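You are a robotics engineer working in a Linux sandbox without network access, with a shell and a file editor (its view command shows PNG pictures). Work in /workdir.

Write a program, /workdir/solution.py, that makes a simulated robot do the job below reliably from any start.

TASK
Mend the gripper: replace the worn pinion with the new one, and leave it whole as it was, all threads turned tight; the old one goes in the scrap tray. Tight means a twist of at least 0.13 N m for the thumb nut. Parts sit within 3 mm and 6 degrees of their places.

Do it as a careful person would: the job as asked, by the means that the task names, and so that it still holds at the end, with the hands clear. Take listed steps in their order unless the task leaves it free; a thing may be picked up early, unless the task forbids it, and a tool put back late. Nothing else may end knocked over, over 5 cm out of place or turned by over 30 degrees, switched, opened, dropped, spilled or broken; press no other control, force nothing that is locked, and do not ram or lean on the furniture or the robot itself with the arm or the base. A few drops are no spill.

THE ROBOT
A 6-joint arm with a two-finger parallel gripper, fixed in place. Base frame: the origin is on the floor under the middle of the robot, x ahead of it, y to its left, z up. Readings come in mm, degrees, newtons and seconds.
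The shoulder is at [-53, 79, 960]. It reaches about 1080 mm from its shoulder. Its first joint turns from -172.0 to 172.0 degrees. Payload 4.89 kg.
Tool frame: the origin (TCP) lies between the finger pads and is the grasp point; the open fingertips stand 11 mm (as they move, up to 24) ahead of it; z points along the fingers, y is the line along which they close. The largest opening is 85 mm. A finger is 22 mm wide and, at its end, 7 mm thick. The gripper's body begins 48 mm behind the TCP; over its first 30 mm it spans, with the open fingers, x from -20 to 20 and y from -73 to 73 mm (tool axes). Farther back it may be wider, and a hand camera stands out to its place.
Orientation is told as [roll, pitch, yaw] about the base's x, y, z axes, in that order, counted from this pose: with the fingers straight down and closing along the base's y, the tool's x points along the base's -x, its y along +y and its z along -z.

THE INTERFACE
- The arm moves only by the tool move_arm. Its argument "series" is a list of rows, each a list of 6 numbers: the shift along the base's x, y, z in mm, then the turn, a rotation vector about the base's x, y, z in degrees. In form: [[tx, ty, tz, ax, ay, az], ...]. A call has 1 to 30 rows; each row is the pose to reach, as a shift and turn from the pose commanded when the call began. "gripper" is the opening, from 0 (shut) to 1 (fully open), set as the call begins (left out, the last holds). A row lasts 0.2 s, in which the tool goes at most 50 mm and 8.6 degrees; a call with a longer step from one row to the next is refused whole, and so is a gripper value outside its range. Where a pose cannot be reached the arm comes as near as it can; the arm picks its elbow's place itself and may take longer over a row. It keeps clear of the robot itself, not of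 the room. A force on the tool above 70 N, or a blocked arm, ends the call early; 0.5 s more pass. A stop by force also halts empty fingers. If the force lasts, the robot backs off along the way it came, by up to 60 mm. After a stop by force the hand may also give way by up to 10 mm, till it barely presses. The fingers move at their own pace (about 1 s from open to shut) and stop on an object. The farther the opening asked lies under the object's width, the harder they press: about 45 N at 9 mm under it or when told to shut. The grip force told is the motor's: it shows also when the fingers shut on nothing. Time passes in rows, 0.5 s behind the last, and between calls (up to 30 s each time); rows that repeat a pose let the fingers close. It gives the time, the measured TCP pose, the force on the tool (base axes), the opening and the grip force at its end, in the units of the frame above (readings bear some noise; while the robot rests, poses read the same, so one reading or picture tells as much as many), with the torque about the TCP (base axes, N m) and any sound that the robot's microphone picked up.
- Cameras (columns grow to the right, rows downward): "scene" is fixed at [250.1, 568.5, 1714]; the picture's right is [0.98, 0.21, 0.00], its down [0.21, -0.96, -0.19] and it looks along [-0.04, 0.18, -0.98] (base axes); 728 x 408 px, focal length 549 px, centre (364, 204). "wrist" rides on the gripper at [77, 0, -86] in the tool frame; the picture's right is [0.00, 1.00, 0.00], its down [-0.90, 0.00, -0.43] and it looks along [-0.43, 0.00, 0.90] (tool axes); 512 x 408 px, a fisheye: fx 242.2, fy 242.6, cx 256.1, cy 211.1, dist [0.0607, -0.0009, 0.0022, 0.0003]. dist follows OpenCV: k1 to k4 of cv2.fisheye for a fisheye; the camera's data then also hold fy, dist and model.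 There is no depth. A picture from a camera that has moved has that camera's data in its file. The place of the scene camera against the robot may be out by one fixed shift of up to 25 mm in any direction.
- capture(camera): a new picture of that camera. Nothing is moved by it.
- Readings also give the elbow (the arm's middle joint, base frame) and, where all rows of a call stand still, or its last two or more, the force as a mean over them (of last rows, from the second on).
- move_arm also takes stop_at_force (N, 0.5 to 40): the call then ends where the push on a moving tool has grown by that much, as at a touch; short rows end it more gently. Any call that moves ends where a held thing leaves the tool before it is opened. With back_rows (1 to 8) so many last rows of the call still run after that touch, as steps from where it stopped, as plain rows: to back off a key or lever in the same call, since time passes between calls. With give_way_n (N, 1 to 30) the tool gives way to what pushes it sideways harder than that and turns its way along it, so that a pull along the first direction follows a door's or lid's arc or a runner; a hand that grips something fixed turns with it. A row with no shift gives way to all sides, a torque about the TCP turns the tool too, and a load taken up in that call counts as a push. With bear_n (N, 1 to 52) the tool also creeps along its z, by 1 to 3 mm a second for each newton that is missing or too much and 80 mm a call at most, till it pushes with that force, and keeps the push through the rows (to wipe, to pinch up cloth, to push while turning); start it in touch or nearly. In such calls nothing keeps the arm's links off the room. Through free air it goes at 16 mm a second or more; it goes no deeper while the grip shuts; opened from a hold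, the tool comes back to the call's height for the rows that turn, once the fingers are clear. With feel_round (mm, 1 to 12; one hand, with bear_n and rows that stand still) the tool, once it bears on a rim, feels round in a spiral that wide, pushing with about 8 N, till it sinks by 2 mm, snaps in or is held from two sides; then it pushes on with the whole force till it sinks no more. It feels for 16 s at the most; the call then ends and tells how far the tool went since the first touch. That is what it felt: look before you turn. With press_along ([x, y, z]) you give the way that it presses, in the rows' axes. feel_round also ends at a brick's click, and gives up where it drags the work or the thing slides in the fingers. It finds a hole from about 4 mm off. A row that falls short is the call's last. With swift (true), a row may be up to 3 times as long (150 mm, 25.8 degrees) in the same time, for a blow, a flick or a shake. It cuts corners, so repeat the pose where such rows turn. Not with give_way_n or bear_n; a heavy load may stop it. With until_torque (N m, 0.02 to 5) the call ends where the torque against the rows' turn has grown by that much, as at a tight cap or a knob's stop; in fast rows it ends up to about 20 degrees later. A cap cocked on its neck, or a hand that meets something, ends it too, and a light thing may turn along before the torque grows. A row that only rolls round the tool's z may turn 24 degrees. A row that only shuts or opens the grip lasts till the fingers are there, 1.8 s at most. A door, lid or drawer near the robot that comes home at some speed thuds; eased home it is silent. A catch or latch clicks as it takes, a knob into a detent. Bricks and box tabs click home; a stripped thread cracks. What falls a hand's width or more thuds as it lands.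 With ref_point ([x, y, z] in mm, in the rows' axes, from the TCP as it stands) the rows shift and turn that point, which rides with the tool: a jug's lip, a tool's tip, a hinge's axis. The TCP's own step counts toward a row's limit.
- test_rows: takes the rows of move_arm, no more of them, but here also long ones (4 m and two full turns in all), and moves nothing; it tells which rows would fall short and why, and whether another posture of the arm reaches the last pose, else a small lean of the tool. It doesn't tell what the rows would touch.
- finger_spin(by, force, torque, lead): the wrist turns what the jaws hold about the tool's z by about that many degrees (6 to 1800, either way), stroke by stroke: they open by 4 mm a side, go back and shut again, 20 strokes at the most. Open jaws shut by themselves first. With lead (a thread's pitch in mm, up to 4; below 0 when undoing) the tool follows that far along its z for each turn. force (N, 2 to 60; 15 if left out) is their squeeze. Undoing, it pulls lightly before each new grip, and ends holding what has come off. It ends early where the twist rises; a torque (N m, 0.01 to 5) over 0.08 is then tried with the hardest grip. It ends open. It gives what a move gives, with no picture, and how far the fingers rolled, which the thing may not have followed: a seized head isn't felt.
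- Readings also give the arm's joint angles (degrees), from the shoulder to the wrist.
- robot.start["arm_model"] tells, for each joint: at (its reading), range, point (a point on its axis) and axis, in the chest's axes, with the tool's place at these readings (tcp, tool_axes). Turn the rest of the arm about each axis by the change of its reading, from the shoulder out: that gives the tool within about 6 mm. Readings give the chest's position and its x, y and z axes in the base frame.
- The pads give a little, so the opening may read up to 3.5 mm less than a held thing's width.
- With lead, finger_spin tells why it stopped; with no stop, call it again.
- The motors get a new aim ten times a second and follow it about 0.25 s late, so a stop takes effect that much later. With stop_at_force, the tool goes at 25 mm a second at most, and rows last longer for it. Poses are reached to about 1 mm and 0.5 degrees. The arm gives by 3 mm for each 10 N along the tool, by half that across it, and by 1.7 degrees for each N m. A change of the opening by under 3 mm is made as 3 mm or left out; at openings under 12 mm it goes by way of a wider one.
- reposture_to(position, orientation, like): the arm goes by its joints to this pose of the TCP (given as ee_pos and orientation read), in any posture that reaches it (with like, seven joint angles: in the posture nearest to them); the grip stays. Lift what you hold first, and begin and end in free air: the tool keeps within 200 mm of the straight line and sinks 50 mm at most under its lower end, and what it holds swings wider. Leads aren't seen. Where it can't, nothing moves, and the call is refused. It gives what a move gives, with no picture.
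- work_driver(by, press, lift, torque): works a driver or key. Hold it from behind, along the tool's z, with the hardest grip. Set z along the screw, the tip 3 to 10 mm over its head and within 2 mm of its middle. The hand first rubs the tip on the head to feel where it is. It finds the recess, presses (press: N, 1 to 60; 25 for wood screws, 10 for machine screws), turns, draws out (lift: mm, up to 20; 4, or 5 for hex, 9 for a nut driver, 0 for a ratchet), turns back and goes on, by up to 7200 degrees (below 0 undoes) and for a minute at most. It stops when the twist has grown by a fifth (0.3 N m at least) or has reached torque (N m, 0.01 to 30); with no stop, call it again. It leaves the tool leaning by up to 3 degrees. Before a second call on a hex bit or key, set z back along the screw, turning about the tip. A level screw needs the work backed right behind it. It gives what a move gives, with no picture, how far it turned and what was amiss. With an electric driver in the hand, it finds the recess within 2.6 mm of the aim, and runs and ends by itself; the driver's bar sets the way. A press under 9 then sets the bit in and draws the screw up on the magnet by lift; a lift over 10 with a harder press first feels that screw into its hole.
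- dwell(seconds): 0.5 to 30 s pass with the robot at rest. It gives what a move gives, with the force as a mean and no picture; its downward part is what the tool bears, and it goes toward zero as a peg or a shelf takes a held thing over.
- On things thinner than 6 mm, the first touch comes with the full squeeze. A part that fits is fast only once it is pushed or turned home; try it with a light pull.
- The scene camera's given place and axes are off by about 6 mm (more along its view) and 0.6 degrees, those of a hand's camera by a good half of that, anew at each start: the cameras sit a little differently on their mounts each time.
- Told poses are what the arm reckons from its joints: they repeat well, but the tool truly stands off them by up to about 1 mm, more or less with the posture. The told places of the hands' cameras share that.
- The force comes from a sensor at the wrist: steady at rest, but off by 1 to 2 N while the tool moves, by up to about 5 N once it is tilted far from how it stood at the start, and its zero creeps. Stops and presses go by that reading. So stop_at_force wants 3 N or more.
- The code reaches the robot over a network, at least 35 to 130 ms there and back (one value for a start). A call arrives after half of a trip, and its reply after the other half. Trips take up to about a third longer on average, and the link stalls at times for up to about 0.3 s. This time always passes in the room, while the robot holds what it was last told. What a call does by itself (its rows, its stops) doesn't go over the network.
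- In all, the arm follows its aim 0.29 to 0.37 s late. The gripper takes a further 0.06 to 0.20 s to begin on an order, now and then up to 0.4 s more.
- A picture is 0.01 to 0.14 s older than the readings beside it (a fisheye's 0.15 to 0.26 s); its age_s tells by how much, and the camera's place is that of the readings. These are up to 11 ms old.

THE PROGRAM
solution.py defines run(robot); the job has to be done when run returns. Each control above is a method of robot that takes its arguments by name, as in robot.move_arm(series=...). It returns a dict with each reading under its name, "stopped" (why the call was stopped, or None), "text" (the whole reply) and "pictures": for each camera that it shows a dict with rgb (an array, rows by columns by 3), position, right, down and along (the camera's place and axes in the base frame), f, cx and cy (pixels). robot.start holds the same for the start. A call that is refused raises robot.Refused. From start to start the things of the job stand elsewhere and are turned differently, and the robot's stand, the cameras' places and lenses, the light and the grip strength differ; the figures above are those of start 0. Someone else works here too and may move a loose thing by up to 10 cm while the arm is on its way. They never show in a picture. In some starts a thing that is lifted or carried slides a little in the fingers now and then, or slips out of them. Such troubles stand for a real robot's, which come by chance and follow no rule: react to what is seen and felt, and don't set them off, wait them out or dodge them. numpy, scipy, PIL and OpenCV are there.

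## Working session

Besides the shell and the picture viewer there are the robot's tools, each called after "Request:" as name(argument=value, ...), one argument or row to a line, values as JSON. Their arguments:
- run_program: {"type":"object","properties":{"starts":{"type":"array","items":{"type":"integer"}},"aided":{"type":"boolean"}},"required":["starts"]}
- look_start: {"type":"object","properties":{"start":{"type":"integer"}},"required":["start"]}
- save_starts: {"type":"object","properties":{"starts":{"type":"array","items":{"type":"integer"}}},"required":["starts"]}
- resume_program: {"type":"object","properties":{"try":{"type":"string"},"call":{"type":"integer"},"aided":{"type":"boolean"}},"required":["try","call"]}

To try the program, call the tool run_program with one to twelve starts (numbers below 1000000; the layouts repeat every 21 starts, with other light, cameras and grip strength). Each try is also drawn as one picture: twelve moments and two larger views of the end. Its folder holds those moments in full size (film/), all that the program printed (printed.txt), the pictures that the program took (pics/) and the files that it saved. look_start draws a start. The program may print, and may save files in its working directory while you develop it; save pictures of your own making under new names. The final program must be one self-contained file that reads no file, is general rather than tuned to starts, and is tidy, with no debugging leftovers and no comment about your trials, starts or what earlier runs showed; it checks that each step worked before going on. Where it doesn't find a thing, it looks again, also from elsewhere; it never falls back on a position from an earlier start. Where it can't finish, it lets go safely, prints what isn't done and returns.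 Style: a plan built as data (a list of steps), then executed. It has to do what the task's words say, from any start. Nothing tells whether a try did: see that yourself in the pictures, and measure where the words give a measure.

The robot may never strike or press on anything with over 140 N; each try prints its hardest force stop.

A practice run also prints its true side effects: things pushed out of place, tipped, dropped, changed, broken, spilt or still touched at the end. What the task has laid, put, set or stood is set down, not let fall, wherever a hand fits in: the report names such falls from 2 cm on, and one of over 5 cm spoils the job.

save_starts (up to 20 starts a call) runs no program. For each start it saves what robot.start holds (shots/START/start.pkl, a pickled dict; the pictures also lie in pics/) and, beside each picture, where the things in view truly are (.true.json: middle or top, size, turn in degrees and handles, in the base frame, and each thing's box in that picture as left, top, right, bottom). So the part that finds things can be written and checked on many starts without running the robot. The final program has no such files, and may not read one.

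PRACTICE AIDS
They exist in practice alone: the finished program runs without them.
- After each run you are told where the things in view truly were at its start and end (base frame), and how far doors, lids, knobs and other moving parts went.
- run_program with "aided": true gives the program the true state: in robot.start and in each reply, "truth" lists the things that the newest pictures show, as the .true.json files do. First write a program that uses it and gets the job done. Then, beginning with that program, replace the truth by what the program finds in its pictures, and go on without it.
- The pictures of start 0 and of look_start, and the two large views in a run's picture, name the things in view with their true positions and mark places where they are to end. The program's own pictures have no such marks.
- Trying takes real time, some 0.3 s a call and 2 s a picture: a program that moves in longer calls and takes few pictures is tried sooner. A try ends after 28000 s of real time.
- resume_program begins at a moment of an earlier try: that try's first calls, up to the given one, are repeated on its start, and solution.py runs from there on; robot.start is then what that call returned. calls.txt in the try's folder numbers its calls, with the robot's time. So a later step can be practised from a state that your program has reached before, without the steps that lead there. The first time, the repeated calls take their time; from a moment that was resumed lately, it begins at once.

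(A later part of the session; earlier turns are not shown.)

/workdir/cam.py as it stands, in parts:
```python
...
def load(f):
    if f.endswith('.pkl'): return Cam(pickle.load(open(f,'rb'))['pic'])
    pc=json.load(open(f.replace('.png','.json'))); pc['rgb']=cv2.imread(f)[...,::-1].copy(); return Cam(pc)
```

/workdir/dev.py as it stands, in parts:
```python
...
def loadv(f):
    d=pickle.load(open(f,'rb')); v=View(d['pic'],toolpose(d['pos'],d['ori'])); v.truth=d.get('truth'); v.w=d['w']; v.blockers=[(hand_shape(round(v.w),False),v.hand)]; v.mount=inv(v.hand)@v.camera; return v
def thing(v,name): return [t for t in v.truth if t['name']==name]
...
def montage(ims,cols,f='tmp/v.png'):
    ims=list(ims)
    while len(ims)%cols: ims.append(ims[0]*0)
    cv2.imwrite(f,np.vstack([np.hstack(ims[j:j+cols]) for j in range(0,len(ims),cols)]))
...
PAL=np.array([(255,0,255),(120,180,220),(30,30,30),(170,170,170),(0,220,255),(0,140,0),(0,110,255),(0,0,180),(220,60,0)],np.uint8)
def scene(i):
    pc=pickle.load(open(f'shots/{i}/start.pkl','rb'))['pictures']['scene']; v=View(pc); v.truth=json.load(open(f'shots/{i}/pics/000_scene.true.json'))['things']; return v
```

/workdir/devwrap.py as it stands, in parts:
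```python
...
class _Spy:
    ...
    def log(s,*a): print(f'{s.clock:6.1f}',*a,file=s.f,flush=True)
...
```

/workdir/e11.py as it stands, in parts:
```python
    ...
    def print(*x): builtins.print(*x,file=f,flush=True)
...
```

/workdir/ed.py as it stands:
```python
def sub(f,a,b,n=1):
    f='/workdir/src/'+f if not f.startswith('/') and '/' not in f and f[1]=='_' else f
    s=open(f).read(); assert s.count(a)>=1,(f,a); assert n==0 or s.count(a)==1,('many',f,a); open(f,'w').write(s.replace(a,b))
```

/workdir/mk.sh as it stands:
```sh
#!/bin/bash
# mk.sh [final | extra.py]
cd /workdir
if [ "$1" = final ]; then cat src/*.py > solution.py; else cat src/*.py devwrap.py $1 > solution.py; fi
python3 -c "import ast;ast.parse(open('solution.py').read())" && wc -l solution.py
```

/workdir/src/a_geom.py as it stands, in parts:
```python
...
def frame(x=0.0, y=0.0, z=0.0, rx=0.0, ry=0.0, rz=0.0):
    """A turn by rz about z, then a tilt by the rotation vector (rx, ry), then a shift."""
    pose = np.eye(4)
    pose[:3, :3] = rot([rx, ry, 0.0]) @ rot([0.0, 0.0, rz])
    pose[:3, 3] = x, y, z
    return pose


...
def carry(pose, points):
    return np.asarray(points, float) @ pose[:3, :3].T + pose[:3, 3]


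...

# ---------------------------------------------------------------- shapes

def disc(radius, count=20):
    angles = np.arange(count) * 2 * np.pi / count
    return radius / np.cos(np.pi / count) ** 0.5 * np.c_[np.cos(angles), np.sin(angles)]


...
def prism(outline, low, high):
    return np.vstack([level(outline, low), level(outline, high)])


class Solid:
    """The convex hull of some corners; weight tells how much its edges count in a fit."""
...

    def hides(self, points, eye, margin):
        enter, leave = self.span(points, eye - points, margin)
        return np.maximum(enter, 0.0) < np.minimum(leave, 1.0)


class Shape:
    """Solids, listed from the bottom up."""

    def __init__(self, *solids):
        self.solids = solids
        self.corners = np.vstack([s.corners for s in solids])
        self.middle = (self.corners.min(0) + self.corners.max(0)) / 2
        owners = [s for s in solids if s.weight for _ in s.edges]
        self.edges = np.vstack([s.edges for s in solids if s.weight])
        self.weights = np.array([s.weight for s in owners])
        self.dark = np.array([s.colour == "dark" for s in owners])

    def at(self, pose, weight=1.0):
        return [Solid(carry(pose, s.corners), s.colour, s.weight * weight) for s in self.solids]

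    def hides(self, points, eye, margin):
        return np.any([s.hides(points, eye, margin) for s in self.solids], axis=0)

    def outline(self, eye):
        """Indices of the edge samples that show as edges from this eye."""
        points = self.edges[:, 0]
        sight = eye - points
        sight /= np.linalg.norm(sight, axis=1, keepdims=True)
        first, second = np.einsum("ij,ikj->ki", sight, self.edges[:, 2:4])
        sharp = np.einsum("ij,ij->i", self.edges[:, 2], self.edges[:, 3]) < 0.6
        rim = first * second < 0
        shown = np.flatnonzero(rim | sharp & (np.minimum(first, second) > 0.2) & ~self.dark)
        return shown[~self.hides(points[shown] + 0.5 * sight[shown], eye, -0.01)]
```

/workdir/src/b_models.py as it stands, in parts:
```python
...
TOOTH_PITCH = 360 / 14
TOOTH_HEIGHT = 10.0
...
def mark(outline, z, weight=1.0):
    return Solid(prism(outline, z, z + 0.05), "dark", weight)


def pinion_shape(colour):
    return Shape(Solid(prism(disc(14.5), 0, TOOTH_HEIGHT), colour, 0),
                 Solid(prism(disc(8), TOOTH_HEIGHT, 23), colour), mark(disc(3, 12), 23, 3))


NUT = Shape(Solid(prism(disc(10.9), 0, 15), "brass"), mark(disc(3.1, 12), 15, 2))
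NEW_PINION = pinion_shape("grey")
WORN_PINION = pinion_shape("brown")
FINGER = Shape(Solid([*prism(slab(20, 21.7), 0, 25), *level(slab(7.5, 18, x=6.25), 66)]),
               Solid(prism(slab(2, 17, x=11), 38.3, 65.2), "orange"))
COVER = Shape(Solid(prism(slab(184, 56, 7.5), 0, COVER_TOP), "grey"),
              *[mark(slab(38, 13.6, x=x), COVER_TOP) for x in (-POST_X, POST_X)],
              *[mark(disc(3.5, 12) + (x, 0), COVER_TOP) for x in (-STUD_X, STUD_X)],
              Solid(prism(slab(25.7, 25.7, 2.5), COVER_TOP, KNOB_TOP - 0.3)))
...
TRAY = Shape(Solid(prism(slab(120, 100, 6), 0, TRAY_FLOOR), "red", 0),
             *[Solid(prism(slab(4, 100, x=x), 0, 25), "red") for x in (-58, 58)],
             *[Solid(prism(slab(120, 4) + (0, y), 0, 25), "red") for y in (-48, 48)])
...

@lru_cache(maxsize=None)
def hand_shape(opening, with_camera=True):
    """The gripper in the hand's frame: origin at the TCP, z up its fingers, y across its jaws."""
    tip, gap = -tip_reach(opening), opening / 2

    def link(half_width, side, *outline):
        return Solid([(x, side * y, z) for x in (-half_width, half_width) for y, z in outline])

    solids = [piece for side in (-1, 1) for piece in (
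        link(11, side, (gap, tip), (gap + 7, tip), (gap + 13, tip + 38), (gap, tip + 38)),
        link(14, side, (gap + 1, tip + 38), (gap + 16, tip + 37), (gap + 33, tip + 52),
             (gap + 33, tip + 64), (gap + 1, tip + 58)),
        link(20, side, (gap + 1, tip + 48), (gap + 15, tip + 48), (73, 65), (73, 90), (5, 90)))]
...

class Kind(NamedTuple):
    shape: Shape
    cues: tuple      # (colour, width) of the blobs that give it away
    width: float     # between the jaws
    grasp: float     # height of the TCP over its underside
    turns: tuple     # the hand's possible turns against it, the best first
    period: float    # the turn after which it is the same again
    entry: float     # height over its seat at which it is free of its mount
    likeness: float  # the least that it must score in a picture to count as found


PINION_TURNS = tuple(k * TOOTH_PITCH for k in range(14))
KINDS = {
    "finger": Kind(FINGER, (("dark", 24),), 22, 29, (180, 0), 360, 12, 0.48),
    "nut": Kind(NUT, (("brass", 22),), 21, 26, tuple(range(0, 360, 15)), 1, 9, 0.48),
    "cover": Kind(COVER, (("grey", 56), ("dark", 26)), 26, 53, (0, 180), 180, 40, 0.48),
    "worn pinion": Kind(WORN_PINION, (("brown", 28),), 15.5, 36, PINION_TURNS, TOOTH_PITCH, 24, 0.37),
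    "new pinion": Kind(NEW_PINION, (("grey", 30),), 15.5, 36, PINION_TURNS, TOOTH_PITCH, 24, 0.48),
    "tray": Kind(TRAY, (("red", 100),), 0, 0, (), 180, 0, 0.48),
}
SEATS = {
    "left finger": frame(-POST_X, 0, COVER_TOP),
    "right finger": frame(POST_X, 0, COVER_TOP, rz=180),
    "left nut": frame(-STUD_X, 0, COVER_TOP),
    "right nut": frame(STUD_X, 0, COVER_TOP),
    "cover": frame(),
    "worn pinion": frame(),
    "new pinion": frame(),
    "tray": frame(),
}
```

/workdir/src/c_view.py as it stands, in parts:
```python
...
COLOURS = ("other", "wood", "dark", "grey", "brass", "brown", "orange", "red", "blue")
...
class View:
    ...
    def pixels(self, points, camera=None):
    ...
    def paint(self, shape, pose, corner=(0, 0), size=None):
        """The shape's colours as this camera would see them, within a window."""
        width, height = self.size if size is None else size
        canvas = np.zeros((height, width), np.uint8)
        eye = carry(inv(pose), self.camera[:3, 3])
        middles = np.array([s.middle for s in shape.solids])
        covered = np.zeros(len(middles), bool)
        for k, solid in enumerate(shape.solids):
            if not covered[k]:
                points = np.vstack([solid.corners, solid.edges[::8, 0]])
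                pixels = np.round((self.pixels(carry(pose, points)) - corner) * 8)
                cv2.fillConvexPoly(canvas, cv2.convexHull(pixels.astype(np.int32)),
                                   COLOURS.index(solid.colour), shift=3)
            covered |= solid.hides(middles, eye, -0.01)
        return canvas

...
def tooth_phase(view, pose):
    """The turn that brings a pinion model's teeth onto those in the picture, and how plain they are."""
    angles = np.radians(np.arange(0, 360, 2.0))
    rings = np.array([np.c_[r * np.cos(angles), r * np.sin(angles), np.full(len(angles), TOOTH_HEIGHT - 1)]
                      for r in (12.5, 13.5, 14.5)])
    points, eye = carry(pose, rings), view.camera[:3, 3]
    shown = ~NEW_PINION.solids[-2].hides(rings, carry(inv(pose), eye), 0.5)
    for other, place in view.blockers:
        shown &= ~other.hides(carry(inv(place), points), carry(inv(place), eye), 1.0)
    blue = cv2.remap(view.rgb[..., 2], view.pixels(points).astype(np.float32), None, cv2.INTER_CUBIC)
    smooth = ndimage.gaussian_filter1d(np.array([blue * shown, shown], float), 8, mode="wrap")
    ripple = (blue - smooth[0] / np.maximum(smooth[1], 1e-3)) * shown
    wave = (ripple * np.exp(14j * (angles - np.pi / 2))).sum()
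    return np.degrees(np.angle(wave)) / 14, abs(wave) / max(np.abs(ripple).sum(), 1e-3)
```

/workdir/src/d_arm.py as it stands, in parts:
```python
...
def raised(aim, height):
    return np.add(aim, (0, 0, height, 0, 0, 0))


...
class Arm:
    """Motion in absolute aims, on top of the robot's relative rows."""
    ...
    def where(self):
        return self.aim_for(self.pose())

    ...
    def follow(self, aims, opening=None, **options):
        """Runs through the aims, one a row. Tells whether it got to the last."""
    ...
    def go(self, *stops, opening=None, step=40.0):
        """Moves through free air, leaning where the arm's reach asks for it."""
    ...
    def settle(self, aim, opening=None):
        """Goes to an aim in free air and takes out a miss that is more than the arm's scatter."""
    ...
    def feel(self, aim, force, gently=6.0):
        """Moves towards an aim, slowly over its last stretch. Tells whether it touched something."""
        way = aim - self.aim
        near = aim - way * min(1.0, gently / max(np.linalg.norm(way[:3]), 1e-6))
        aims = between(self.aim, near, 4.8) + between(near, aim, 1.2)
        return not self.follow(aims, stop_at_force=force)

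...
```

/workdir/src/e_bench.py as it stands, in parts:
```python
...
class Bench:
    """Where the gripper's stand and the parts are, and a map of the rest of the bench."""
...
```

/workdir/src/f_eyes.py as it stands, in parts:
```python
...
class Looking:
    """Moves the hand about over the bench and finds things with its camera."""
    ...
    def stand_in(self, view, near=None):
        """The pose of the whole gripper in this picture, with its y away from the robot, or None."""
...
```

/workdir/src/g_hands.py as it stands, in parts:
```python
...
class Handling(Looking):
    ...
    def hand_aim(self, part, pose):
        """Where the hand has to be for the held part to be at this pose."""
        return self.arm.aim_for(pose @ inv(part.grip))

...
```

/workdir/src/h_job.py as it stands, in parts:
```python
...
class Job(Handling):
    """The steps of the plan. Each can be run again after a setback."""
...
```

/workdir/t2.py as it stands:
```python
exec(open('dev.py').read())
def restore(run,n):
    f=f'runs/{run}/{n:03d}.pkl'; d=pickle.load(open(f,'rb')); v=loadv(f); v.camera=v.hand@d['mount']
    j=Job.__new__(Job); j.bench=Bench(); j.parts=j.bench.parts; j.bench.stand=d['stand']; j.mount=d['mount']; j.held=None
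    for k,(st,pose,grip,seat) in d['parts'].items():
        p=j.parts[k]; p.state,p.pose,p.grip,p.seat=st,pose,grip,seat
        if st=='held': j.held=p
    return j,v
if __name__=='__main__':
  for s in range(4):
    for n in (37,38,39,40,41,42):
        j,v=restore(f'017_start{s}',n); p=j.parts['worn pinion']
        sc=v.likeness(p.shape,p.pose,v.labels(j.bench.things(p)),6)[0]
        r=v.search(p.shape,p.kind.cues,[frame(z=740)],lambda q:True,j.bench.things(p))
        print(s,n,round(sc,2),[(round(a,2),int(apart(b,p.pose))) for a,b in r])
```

```bash
cd /workdir && cat > mkres.py <<'EOF'
import sys,pickle,base64,zlib,subprocess
# mkres.py pklfile extra.py : embeds STATE
d=pickle.load(open(sys.argv[1],'rb')); d.pop('pic',None); d.pop('truth',None)
s='\nimport base64 as _b,zlib as _z\nSTATE=_pk.loads(_z.decompress(_b.b64decode(%r)))\n'%base64.b64encode(zlib.compress(pickle.dumps(d))).decode()
open('tmp/res.py','w').write(s+''.join(open(f).read() for f in sys.argv[2:]))
subprocess.run(['./mk.sh','tmp/res.py'])
EOF
cat > tmp/x2.py <<'EOF'
def run(robot):
    global _SPY
    spy=_SPY=_Spy(robot); j=Job.__new__(Job); j.robot=spy; j.arm=arm=Arm.__new__(Arm); j.bench=Bench(); j.parts=j.bench.parts; spy.job=j
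    arm.robot=spy; arm.shoulder=np.array([-53,79,960.]); arm.reply=spy.dwell(seconds=0.5); arm.aim=arm.where(); arm.opening=0; arm.held_width=None
    j.bench.stand=STATE['stand']; j.mount=STATE['mount']
    for k,(st,pose,grip,seat) in STATE['parts'].items():
        p=j.parts[k]; p.state,p.pose,p.grip,p.seat=st,pose,grip,seat
    p=j.held=j.parts['cover']; rng=np.random.default_rng(1)
    for k in range(45):
        off=rng.normal(0,1,3)*(0.5,0.5,0.25)
        aim=j.hand_aim(p,p.seat@frame(off[0],off[1],rz=off[2]))
        arm.settle(raised(aim,17))
        arm.feel(raised(aim,-3),5,gently=12); w=arm.where(); short=w[2]-aim[2]; res=''
        if short>1.8:
            t=spy.clock
            if k%3==0: arm.follow([arm.aim]*2,bear_n=8,feel_round=2); res='round'
            elif k%3==1:
                a=arm.aim.copy(); res='wiggle'
                arm.follow([a+(1.2*np.cos(q),1.2*np.sin(q),0,0,0,0.6*np.sin(q*.6)) for q in np.arange(20)*1.0]+[a],bear_n=6)
            else:
                a=arm.aim.copy(); res='push'; arm.feel(raised(aim,-6),15,gently=12)
            arm.aim=arm.where(); res+=' -> %.1f %s t%.0f'%(arm.aim[2]-aim[2],arm.aim-w,spy.clock-t)
        spy.log('RES',off,'at',w,'short %.1f'%short,res)
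        arm.go(raised(arm.aim,17-(arm.aim[2]-aim[2])),step=5)
EOF
python3 mkres.py runs/018_start0/043.pkl tmp/x2.py; grep -n "^ *26[6-9]\|^ *270" runs/018_start0/calls.txt | cut -c1-100
```

```text
1510 solution.py
266:266 456.8 s capture
267:267 459.6 s move_arm
268:268 460.7 s dwell
269:269 460.7 s capture
270:270 461.7 s move_arm
```

Request:
resume_program(
  try="018_start0",
  call=268,
  aided=true,
)

```text
start 0: the program ran to its end; ended at 887 s after 212 calls; force stops 0; side effects: service hood is still touched; picture: runs/019_start0/film.png
truly, at the start (base frame, mm): new pinion middle [141.0, 609.0, 751.0], turned 129.0 degrees; gear cover middle [210.0, 770.0, 835.0], turned 0.0 degrees; toothed slide middle [219.0, 775.0, 835.0], turned -180.0 degrees; thumb nut middle [132.0, 770.0, 850.0], turned 0.0 degrees; gripper finger middle [171.0, 770.0, 876.0], turned 0.0 degrees; thumb nut middle [288.0, 770.0, 850.0], turned 0.0 degrees; gripper finger middle [249.0, 770.0, 876.0], turned -180.0 degrees; scrap tray top [353.0, 766.0, 744.0], turned 94.0 degrees
truly, at the end (base frame, mm): new pinion middle [210.0, 770.0, 826.0], turned 124.0 degrees; gear cover middle [209.0, 770.0, 847.0], turned 0.0 degrees; toothed slide middle [200.0, 765.0, 835.0], turned 0.0 degrees; toothed slide middle [219.0, 775.0, 835.0], turned 180.0 degrees; thumb nut middle [-30.0, 700.0, 747.0], turned 77.0 degrees; gripper finger middle [72.0, 670.0, 773.0], turned 0.0 degrees; thumb nut middle [470.0, 715.0, 747.0], turned -22.0 degrees; gripper finger middle [28.0, 775.0, 773.0], turned -180.0 degrees; worn pinion middle [353.0, 767.0, 755.0], turned -176.0 degrees; scrap tray top [353.0, 766.0, 744.0], turned 94.0 degrees; scrap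 tray middle [353.0, 766.0, 752.0], turned 94.0 degrees; leaflet middle [96.0, 1033.0, 873.0], turned 16.0 degrees; tennis ball middle [619.0, 794.0, 777.0], turned 0.0 degrees; blue dish middle [619.0, 794.0, 751.0], turned 0.0 degrees
```

```bash
cd /workdir && grep RES runs/019_start0/log.txt | sed -e 's/  */ /g' | cut -c1-170; grep -m4 feel_round runs/019_start0/log.txt | cut -c1-300
```

```text
 469.3 RES [0.17 0.41 0.08] at [210.4 770.7 882. -0.2 -0.2 0.6] short 14.3 round -> 0.3 [ -0.1 -0.4 -14. 0.2 0.3 -0.7] t5
 479.1 RES [-0.65 0.45 0.11] at [209.6 770.2 872. 0.1 0. 0.1] short 4.3 wiggle -> 0.3 [ 0.2 0.3 -4. -0.3 0. -0.2] t5
 487.7 RES [-0.27 0.29 0.09] at [209.8 770.3 871.5 -0.1 -0.4 0.2] short 3.8 push -> 2.4 [-0.1 0.2 -1.4 -0. -0.3 -0.1] t3
 496.2 RES [0.15 0.01 0.14] at [210.6 770.8 881.3 0.1 0.1 0.7] short 13.6 round -> 2.4 [ -0.4 -1. -11.2 0.2 -0.8 -1. ] t4
 505.8 RES [-0.37 -0.08 -0.12] at [209.7 770.4 872.2 0.2 0.3 -0.1] short 4.5 wiggle -> 0.2 [ 0.3 -0.6 -4.3 -0.2 0.1 -0.2] t5
 514.2 RES [ 0.3 0.02 -0.07] at [210.6 770.6 880.8 -0.4 -0.1 0.2] short 13.1 push -> 2.6 [ -0.3 -0.2 -10.5 0.4 -0.6 -0.1] t3
 520.5 RES [-0.39 -0.13 0. ] at [210. 770.2 868. -0. 0.5 0.1] short 0.3 
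 529.9 RES [-0.14 0.65 0.25] at [209.7 770.8 881.7 0.1 -0.1 0.1] short 14.0 wiggle -> 4.2 [ 0.1 -0.4 -9.8 -0. 0.5 -0.1] t5
 535.5 RES [-1.36 -0.94 -0.04] at [208.2 769.4 882.4 -0.3 -0.1 0.2] short 14.7 push -> 14.4 [ 0.5 0.4 -0.3 -0. 0.2 0. ] t1
 549.1 RES [-0.21 0.11 0.05] at [210.4 770.5 872.7 0.2 -0.2 0. ] short 5.0 round -> 0.1 [-0.6 0. -4.9 -0.3 0.4 -0. ] t8
 557.5 RES [ 1.06 -0.56 -0.09] at [211.6 770. 882.4 -0.1 -0.3 -0. ] short 14.7 wiggle -> 4.2 [ -0.7 0.2 -10.5 -0.1 0.4 -0.3] t5
 564.1 RES [1.02 0.32 0.17] at [211.8 770.6 881.7 -0.1 -0. 0.4] short 14.0 push -> 14.0 [ 0. -0.1 0. 0. 0. -0. ] t1
 576.8 RES [-0.26 -0.82 0.04] at [209.5 770.2 871.8 -0.2 0. -0.1] short 4.1 round -> 0.1 [ 0.4 0.1 -4. 0.2 0.1 0.1] t8
 586.6 RES [ 0.05 -0.61 -0.17] at [210.7 770.4 871.8 0. 0.1 0. ] short 4.1 wiggle -> 0.2 [-0.1 -0.6 -3.9 0. -0. -0.4] t5
 595.0 RES [-0.04 -0.47 -0.02] at [210.2 770. 872. -0.2 -0.1 0.2] short 4.3 push -> 0.1 [ 0. 0.1 -4.2 -0. 0.1 0. ] t3
 601.4 RES [ 0.05 0.02 -0.13] at [210.6 770. 867.7 -0.2 0. -0.3] short -0.0 
 611.2 RES [0.3 0.45 0.08] at [210.1 770.7 871.7 -0.1 0. -0. ] short 4.0 wiggle -> -0.0 [ 0.4 -0.1 -4. 0.1 0. 0. ] t5
 619.5 RES [-0.41 0.37 -0.13] at [209.7 770.3 871.8 0. 0. 0.1] short 4.1 push -> 4.1 [0. 0. 0. 0. 0. 0.] t2
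 624.9 RES [ 0.44 -0.54 0.23] at [210.6 770.3 867.6 0. 0. 0. ] short -0.1 
 635.2 RES [-0.01 -0.62 -0.08] at [209.9 769.3 879.5 -0.3 -0.2 -0. ] short 11.8 wiggle -> -0.0 [ 0.3 0.1 -11.8 0.3 0.2 -0.1] t5
 641.8 RES [ 0.03 0.14 -0.25] at [210.3 770.4 867.9 -0.4 0. -0.2] short 0.2 
 654.3 RES [-0.55 0.1 -0.12] at [209.6 770.3 871.7 0. 0. 0.1] short 4.0 round -> 0.1 [ 1. 0.4 -3.9 -0.5 0.3 -0.1] t8
 663.8 RES [ 0.12 0.38 -0.41] at [210.4 771. 881.2 -0.2 0.2 0. ] short 13.5 wiggle -> 3.2 [ 0.5 -0.6 -10.3 0.1 0.5 -0.2] t5
 673.3 RES [ 0.13 0.61 -0.07] at [210.2 770.2 871.5 0. 0.3 -0.3] short 3.8 push -> 2.1 [ 0.2 0.2 -1.7 -0.1 -0.2 0.1] t3
 695.2 RES [-0.41 0.38 0.06] at [210.1 770.2 871.9 -0.1 -0.7 0.2] short 4.2 round -> -0.3 [ 0.6 -1. -4.5 0.6 0.6 0.3] t16
 705.0 RES [ 0.45 -0.17 -0.37] at [210.4 770. 871.5 -0.1 -0.1 -0.2] short 3.8 wiggle -> -0.4 [ 0.4 -0.1 -4.2 0.2 -0.1 -0.1] t5
 714.6 RES [-0.06 -0.22 0.19] at [210.5 770.2 871.1 0. -0.5 0.2] short 3.4 push -> 1.8 [-0.4 0.5 -1.6 0. -0.5 -0.1] t3
 728.8 RES [ 0.1 -0.82 -0.3 ] at [210.2 768.7 882. -0.3 -0.1 -0. ] short 14.3 round -> -0.5 [ 0.3 0.8 -14.8 0.4 0.1 0. ] t9
 737.4 RES [ 0.44 0.34 -0.16] at [210.8 770.2 878.7 0.1 0. 0. ] short 11.0 wiggle -> -0.7 [ 0.1 -0.2 -11.7 -0.2 -0.1 -0.4] t5
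 745.7 RES [-0. 0.22 0.12] at [210.2 770.3 870.4 -0.1 -0.6 0.3] short 2.7 push -> 1.4 [-0.2 0.2 -1.3 -0. -0.5 -0.2] t2
 761.9 RES [ 0.44 0.13 -0.02] at [210.7 770.5 871.5 0.2 0. 0. ] short 3.8 round -> -0.8 [-0.4 -0.2 -4.6 -0.3 0.2 0. ] t9
 770.3 RES [-0.13 0.53 -0.56] at [209.9 770.9 881.7 -0. -0.2 -0.5] short 14.0 wiggle -> 12.8 [ 0.7 0.1 -1.2 -0.09 0.8 -0.2 ] t5
 779.0 RES [-0.07 0.02 -0.36] at [210.1 770. 870.8 -0.1 0.1 -0.2] short 3.1 push -> 1.4 [ 0.3 0.3 -1.7 0.1 0.6 -0. ] t2
 792.5 RES [ 0.17 -0.33 0.22] at [210.7 770.4 870.8 -0.3 -0.8 0.2] short 3.1 round -> -0.5 [-0.3 -1.3 -3.6 0.9 0.4 -0.1] t8
 802.4 RES [-0.06 0.33 0.3 ] at [210.6 770.1 871. -0.1 -0.4 0.3] short 3.3 wiggle -> -0.7 [ 0.1 0.4 -4. -0.2 -0. -0.2] t5
 808.1 RES [ 0.19 -0.44 -0.38] at [210.4 770. 867. 0.1 -0.3 -0.1] short -0.7 
 813.8 RES [ 0.88 -0.06 -0.17] at [210.8 770.3 867.4 0.1 -0.2 0. ] short -0.3 
 819.4 RES [ 0.07 -0.1 0.21] at [210.2 770.1 867.4 -0. -0.1 -0.1] short -0.3 
 828.1 RES [ 0.02 0.01 -0.18] at [210.7 770.4 869.9 0. 0.5 -0.1] short 2.2 push -> 1.4 [ 0. 0.1 -0.8 -0.1 0. 0. ] t2
 834.0 RES [ 0.23 -0.52 0.17] at [209.9 769.7 869.4 -0. 0.1 0.3] short 1.7 
 842.7 RES [ 0.76 -0.76 -0.62] at [211.4 769.2 880.9 -0.31 -1. -0.6 ] short 13.2 wiggle -> 3.1 [ -0.7 0.7 -10.1 0.3 0.2 0.2] t5
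 850.2 RES [ 0.31 1.27 -0.25] at [210.4 771.2 879.5 -0.4 0.1 -0.4] short 11.8 push -> 8.2 [ 0.4 0.2 -3.6 0. 0.6 0. ] t2
 865.3 RES [-0.63 0.29 -0.21] at [210.1 770.3 869.7 -0.2 -0.9 -0.1] short 2.0 round -> -0.9 [-0.7 0.2 -2.9 0. -1.5 0.1] t8
 876.5 RES [-0.25 -0.17 0.13] at [210.4 770.2 869.9 -0.2 -0.5 0.2] short 2.2 wiggle -> 1.2 [ 0.3 -0.1 -1. 0.1 -0.5 -0.3] t5
 885.9 RES [-0.2 0.14 -0.04] at [210.2 770.5 872.8 0. -0.6 0. ] short 5.1 push -> -1.1 [-0.7 -0.2 -6.2 -0.1 -0.5 -0. ] t3
 469.3       #4 n2 {'bear_n': 8, 'feel_round': 2} [210.3, 770.3, 868.0] [0.0, 0.1, -0.1] F [1.08, -0.9, 5.52] Mz 0.01 w 25.9 the tool went since the first touch: [-0.1, -0.7, -12.7] | stopped in row 2: it sank and bears again, or is held from two sides; 
 496.2       #18 n2 {'bear_n': 8, 'feel_round': 2} [210.2, 769.8, 870.1] [0.3, -0.7, -0.3] F [-1.29, 0.18, 5.32] Mz -0.01 w 25.9 the tool went since the first touch: [-0.3, -1.1, -10.2] | stopped in row 2: it sank and bears again, or is held from two sides; 
 549.1       #47 n2 {'bear_n': 8, 'feel_round': 2} [209.8, 770.5, 867.8] [-0.1, 0.2, 0.0] F [1.68, 0.58, 6.59] Mz 0.01 w 25.9 the tool went since the first touch: [-0.5, 0.0, -4.4] | stopped in row 2: it sank and bears again, or is held from two sides; 
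 576.8       #61 n2 {'bear_n': 8, 'feel_round': 2} [209.9, 770.3, 867.8] [0.0, 0.1, 0.0] F [1.05, 1.14, 6.77] Mz 0.02 w 25.9 the tool went since the first touch: [0.3, 0.0, -4.0] | stopped in row 2: it sank and bears again, or is held from two sides; 
```

```bash
cd /workdir && python3 - <<'EOF'
import pickle,glob
d=pickle.load(open('runs/018_start9/056.pkl','rb'))
for t in d['truth']:
    if 'finger' in t['name']: print(t)
exec(open('dev.py').read())
ims=[]
for run,nm,ns in (('018_start9','gripper finger',(55,56,57,58)),('018_start7','thumb nut',(44,45,46,47))):
  for n in ns:
    v=loadv(f'runs/{run}/{n:03d}.pkl'); ts=[t for t in thing(v,nm) if (t.get('tilt') or 0)>30]
    if not ts: ims.append(np.zeros((360,360,3),np.uint8)); continue
    px=v.pixels(np.array(ts[0]['centre'],float)); 
    im=(255*(v.rgb/255)**.7).astype(np.uint8)[...,::-1]
    ims.append(cv2.resize(cv2.getRectSubPix(im,(120,120),tuple(map(float,px))),None,fx=3,fy=3,interpolation=cv2.INTER_CUBIC))
  print(ts)
montage(ims,4)
EOF
```

```text
{'name': 'gripper finger', 'centre': [221.0, 720.0, 876.0], 'size': [22.0, 22.0, 66.0], 'yaw': 0.0, 'tilt': 0, 'foot_top_z': [843.0, 909.0]}
{'name': 'gripper finger', 'centre': [138.0, 563.0, 748.0], 'size': [22.0, 22.0, 66.0], 'yaw': -44.0, 'tilt': 107, 'foot_top_z': [728.0, 769.0]}
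[{'name': 'gripper finger', 'centre': [138.0, 563.0, 748.0], 'size': [22.0, 22.0, 66.0], 'yaw': -44.0, 'tilt': 107, 'foot_top_z': [728.0, 769.0]}]
[{'name': 'thumb nut', 'centre': [-61.0, 688.0, 750.0], 'size': [22.0, 22.0, 15.0], 'yaw': 65.0, 'tilt': 90, 'foot_top_z': [736.0, 765.0]}]
```

View /workdir/tmp/v.png

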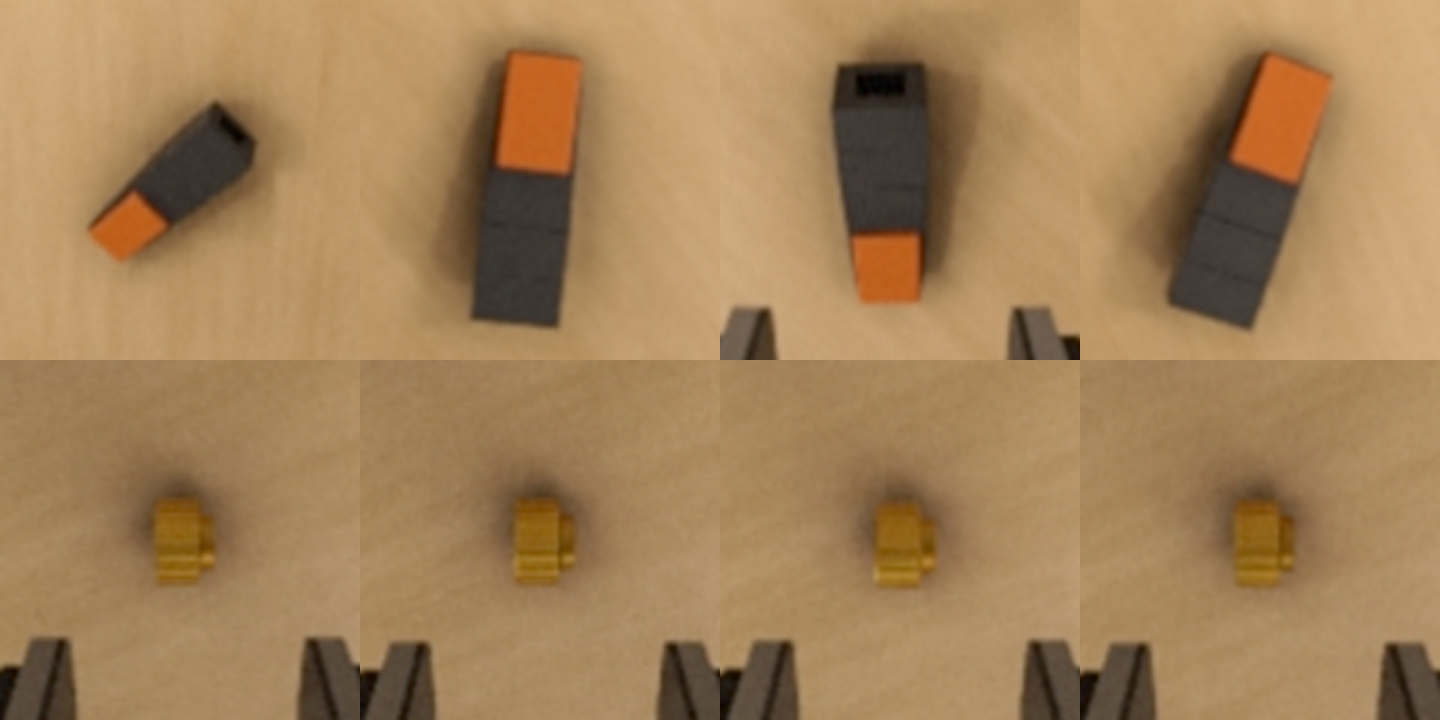

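View /workdir/runs/018_start9/film.png

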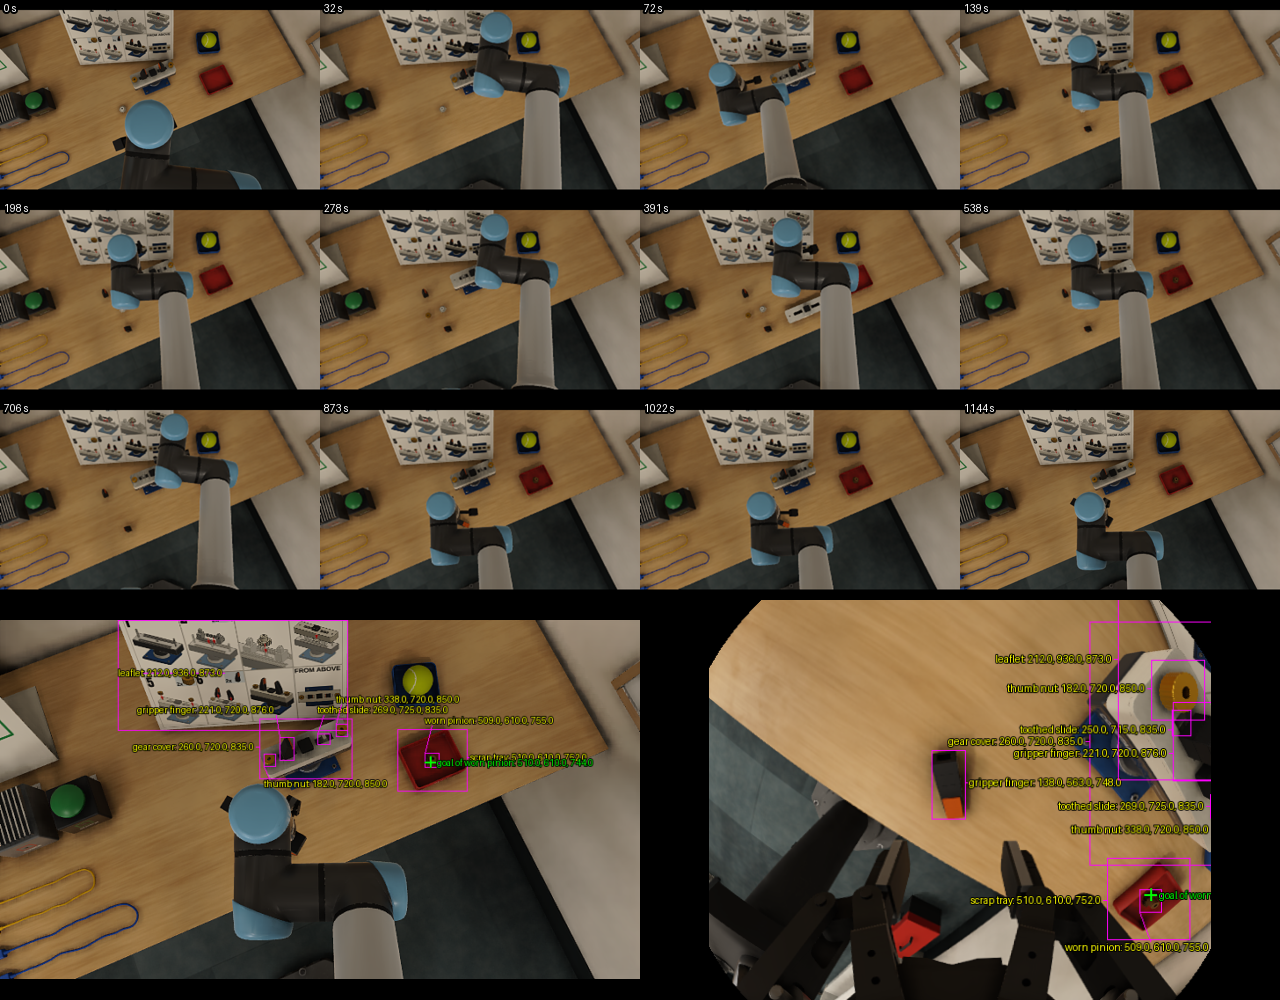

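```bash
cd /workdir && cp -r src src_v1 && python3 - <<'EOF'
from ed import sub
# ---- geometry
sub('a_geom.py','''# ---------------------------------------------------------------- shapes
''','''def meeting(sights):
    """The point nearest to some lines, each given by an eye and a point that it seems to see."""
    normal, target = 0.002 * np.eye(3), 0.002 * np.mean([point for _, point in sights], axis=0)
    for eye, point in sights:
        way = (point - eye) / np.linalg.norm(point - eye)
        across = np.eye(3) - np.outer(way, way)
        normal, target = normal + across, target + across @ eye
    return np.linalg.solve(normal, target)


# ---------------------------------------------------------------- shapes
''')
sub('a_geom.py','''    """Solids, listed from the bottom up."""
''','''    """Solids that make up one thing; those that sit on others are listed after them."""
''')
sub('a_geom.py','''    def hides(self, points, eye, margin):
        return np.any(''','''    def rest(self, pose):
        """The pose, shifted to touch the plane z = 0 with the shape's middle over the origin."""
        return frame(*-carry(pose, self.middle)[:2], -carry(pose, self.corners)[:, 2].min()) @ pose

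    def hides(self, points, eye, margin):
        return np.any(''')
# ---- models
sub('b_models.py','''def pinion_shape(colour):
    return Shape(Solid(prism(disc(14.5), 0, TOOTH_HEIGHT), colour, 0),
                 Solid(prism(disc(8), TOOTH_HEIGHT, 23), colour), mark(disc(3, 12), 23, 3))


NUT = Shape(Solid(prism(disc(10.9), 0, 15), "brass"), mark(disc(3.1, 12), 15, 2))
''','''def bore(length, weight):
    return [mark(disc(3.05, 12), z, weight) for z in (-0.05, length)]


def pinion_shape(colour):
    return Shape(Solid(prism(disc(14.5), 0, TOOTH_HEIGHT), colour, 0),
                 Solid(prism(disc(8), TOOTH_HEIGHT, 23), colour), *bore(23, 3))


NUT = Shape(Solid(prism(disc(7, 16), 0, 4), "brass"), Solid(prism(disc(10.9), 4, 15), "brass"),
            *bore(15, 2))
''')
s=open('src/b_models.py').read()
i=s.index('class Kind(')
s=s[:i]+'''class Kind(NamedTuple):
    shape: Shape
    cues: tuple          # (colour, width) of the blobs that give it away
    period: float        # the turn after which it is the same again
    likeness: float = 0.48   # the least score in a picture with which it counts as found
    width: float = 0     # between the jaws, when it stands
    grasp: float = 0     # height of the TCP over its underside
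    turns: tuple = ()    # the hand's possible turns against it, the best first
    entry: float = 0     # height over its seat at which it is free of its mount
    tilts: tuple = ()    # the tilts (rx, ry) at which it can lie
    waist: float = 0     # where along its axis it is gripped when it lies
    girth: float = 0     # its width there
    rights: float = 0    # the tilt from which it safely settles upright


PINION = dict(period=TOOTH_PITCH, width=15.5, grasp=36, turns=tuple(np.arange(14) * TOOTH_PITCH),
              entry=24, tilts=((0, 90), (0, 117), (0, 180)), waist=7, girth=27, rights=24)
KINDS = {
    "finger": Kind(FINGER, (("dark", 24),), 360, width=22, grasp=29, turns=(180, 0), entry=12,
                   tilts=((0, -107), (0, -90), (0, 87), (92, 0), (-92, 0)), waist=14, girth=21, rights=10),
    "nut": Kind(NUT, (("brass", 22),), 1, width=21, grasp=26, turns=tuple(range(0, 360, 15)), entry=9,
                tilts=((0, 45), (0, 90), (0, 180)), waist=9, girth=21, rights=16),
    "cover": Kind(COVER, (("grey", 56), ("dark", 26)), 180, width=26, grasp=53, turns=(0, 180), entry=40,
                  tilts=((90, 0),), waist=38, girth=26, rights=24),
    "worn pinion": Kind(WORN_PINION, (("brown", 28),), likeness=0.37, **PINION),
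    "new pinion": Kind(NEW_PINION, (("grey", 30),), **PINION),
    "tray": Kind(TRAY, (("red", 100),), 180),
}
'''+s[s.index('SEATS = {'):]+'''

@lru_cache(maxsize=None)
def stances(kind, fallen):
    """The poses in which a part may rest at the origin: for each tilt, a list of its yaws."""
    groups = []
    for tilt in ((0, 0), *kind.tilts) if fallen else ((0, 0),):
        period = kind.period if tilt[1] in (0, 180) and tilt[0] == 0 else 360
        yaws = np.arange(0, period, 12 if kind.period > 90 else 30)
        groups.append([kind.shape.rest(frame(rz=yaw) @ frame(0, 0, 0, *tilt)) for yaw in yaws])
    return groups
'''
open('src/b_models.py','w').write(s)
# ---- view
sub('c_view.py','''        covered = np.zeros(len(middles), bool)
        for k, solid in enumerate(shape.solids):
            if not covered[k]:
                points = np.vstack([solid.corners, solid.edges[::8, 0]])
                pixels = np.round((self.pixels(carry(pose, points)) - corner) * 8)
                cv2.fillConvexPoly(canvas, cv2.convexHull(pixels.astype(np.int32)),
                                   COLOURS.index(solid.colour), shift=3)
            covered |= solid.hides(middles, eye, -0.01)
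''','''        hidden = np.array([s.hides(middles, eye, -0.01) for s in shape.solids])
        np.fill_diagonal(hidden, False)
        for k in np.argsort(-hidden.sum(0), kind="stable"):
            solid = shape.solids[k]
            points = np.vstack([solid.corners, solid.edges[::8, 0]])
            pixels = np.round((self.pixels(carry(pose, points)) - corner) * 8)
            cv2.fillConvexPoly(canvas, cv2.convexHull(pixels.astype(np.int32)),
                               COLOURS.index(solid.colour), shift=3)
''')
sub('c_view.py','NEW_PINION.solids[-2]','NEW_PINION.solids[1]')
EOF
cat > t3.py <<'EOF'
exec(open('dev.py').read())
import t2
for run,n,nm in (('018_start0',9,'left finger'),('018_start0',19,'left nut'),('018_start0',30,'cover'),('018_start0',38,'new pinion')):
    pass
ims=[]
j,v=t2.restore('018_start0',38); p=j.parts['new pinion'].pose
for k in ('finger','nut','new pinion','cover'):
    for g in stances(KINDS[k],True):
        P=frame(*p[:3,3])@g[min(2,len(g)-1)]; c=v.paint(KINDS[k].shape,P); px=v.pixels(carry(P,KINDS[k].shape.middle)).astype(int)
        ims.append(cv2.resize(PAL[c][px[1]-60:px[1]+60,px[0]-60:px[0]+60],(180,180),interpolation=cv2.INTER_NEAREST))
montage(ims,8)
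for i in range(0,20,1):
    v=scene(i); j.arm=Arm.__new__(Arm); j.arm.shoulder=np.array([-53,79,960.])
    P=Looking.stand_in(j,v); t=thing(v,'gear cover'); print(i,None if P is None else (P[:2,3]-t[0]['centre'][:2]).round() if t else '?',end='; ')
EOF
python3 t3.py
```

```text
0 [-11.  -1.]; 1 [12.  6.]; 2 [ 3. 13.]; 3 [  0. -11.]; 4 [11. 15.]; 5 [12. -8.]; 6 [6. 5.]; 7 [11. -9.]; 8 [1. 7.]; 9 [-4. -8.]; 10 [ 1. 10.]; 11 [ -6. -11.]; 12 [ 3. 10.]; 13 [-10.  16.]; 14 [-5.  4.]; 15 [10.  7.]; 16 [-1. 12.]; 17 [9. 1.]; 18 [10.  5.]; 19 [ 7. -0.]; 
```

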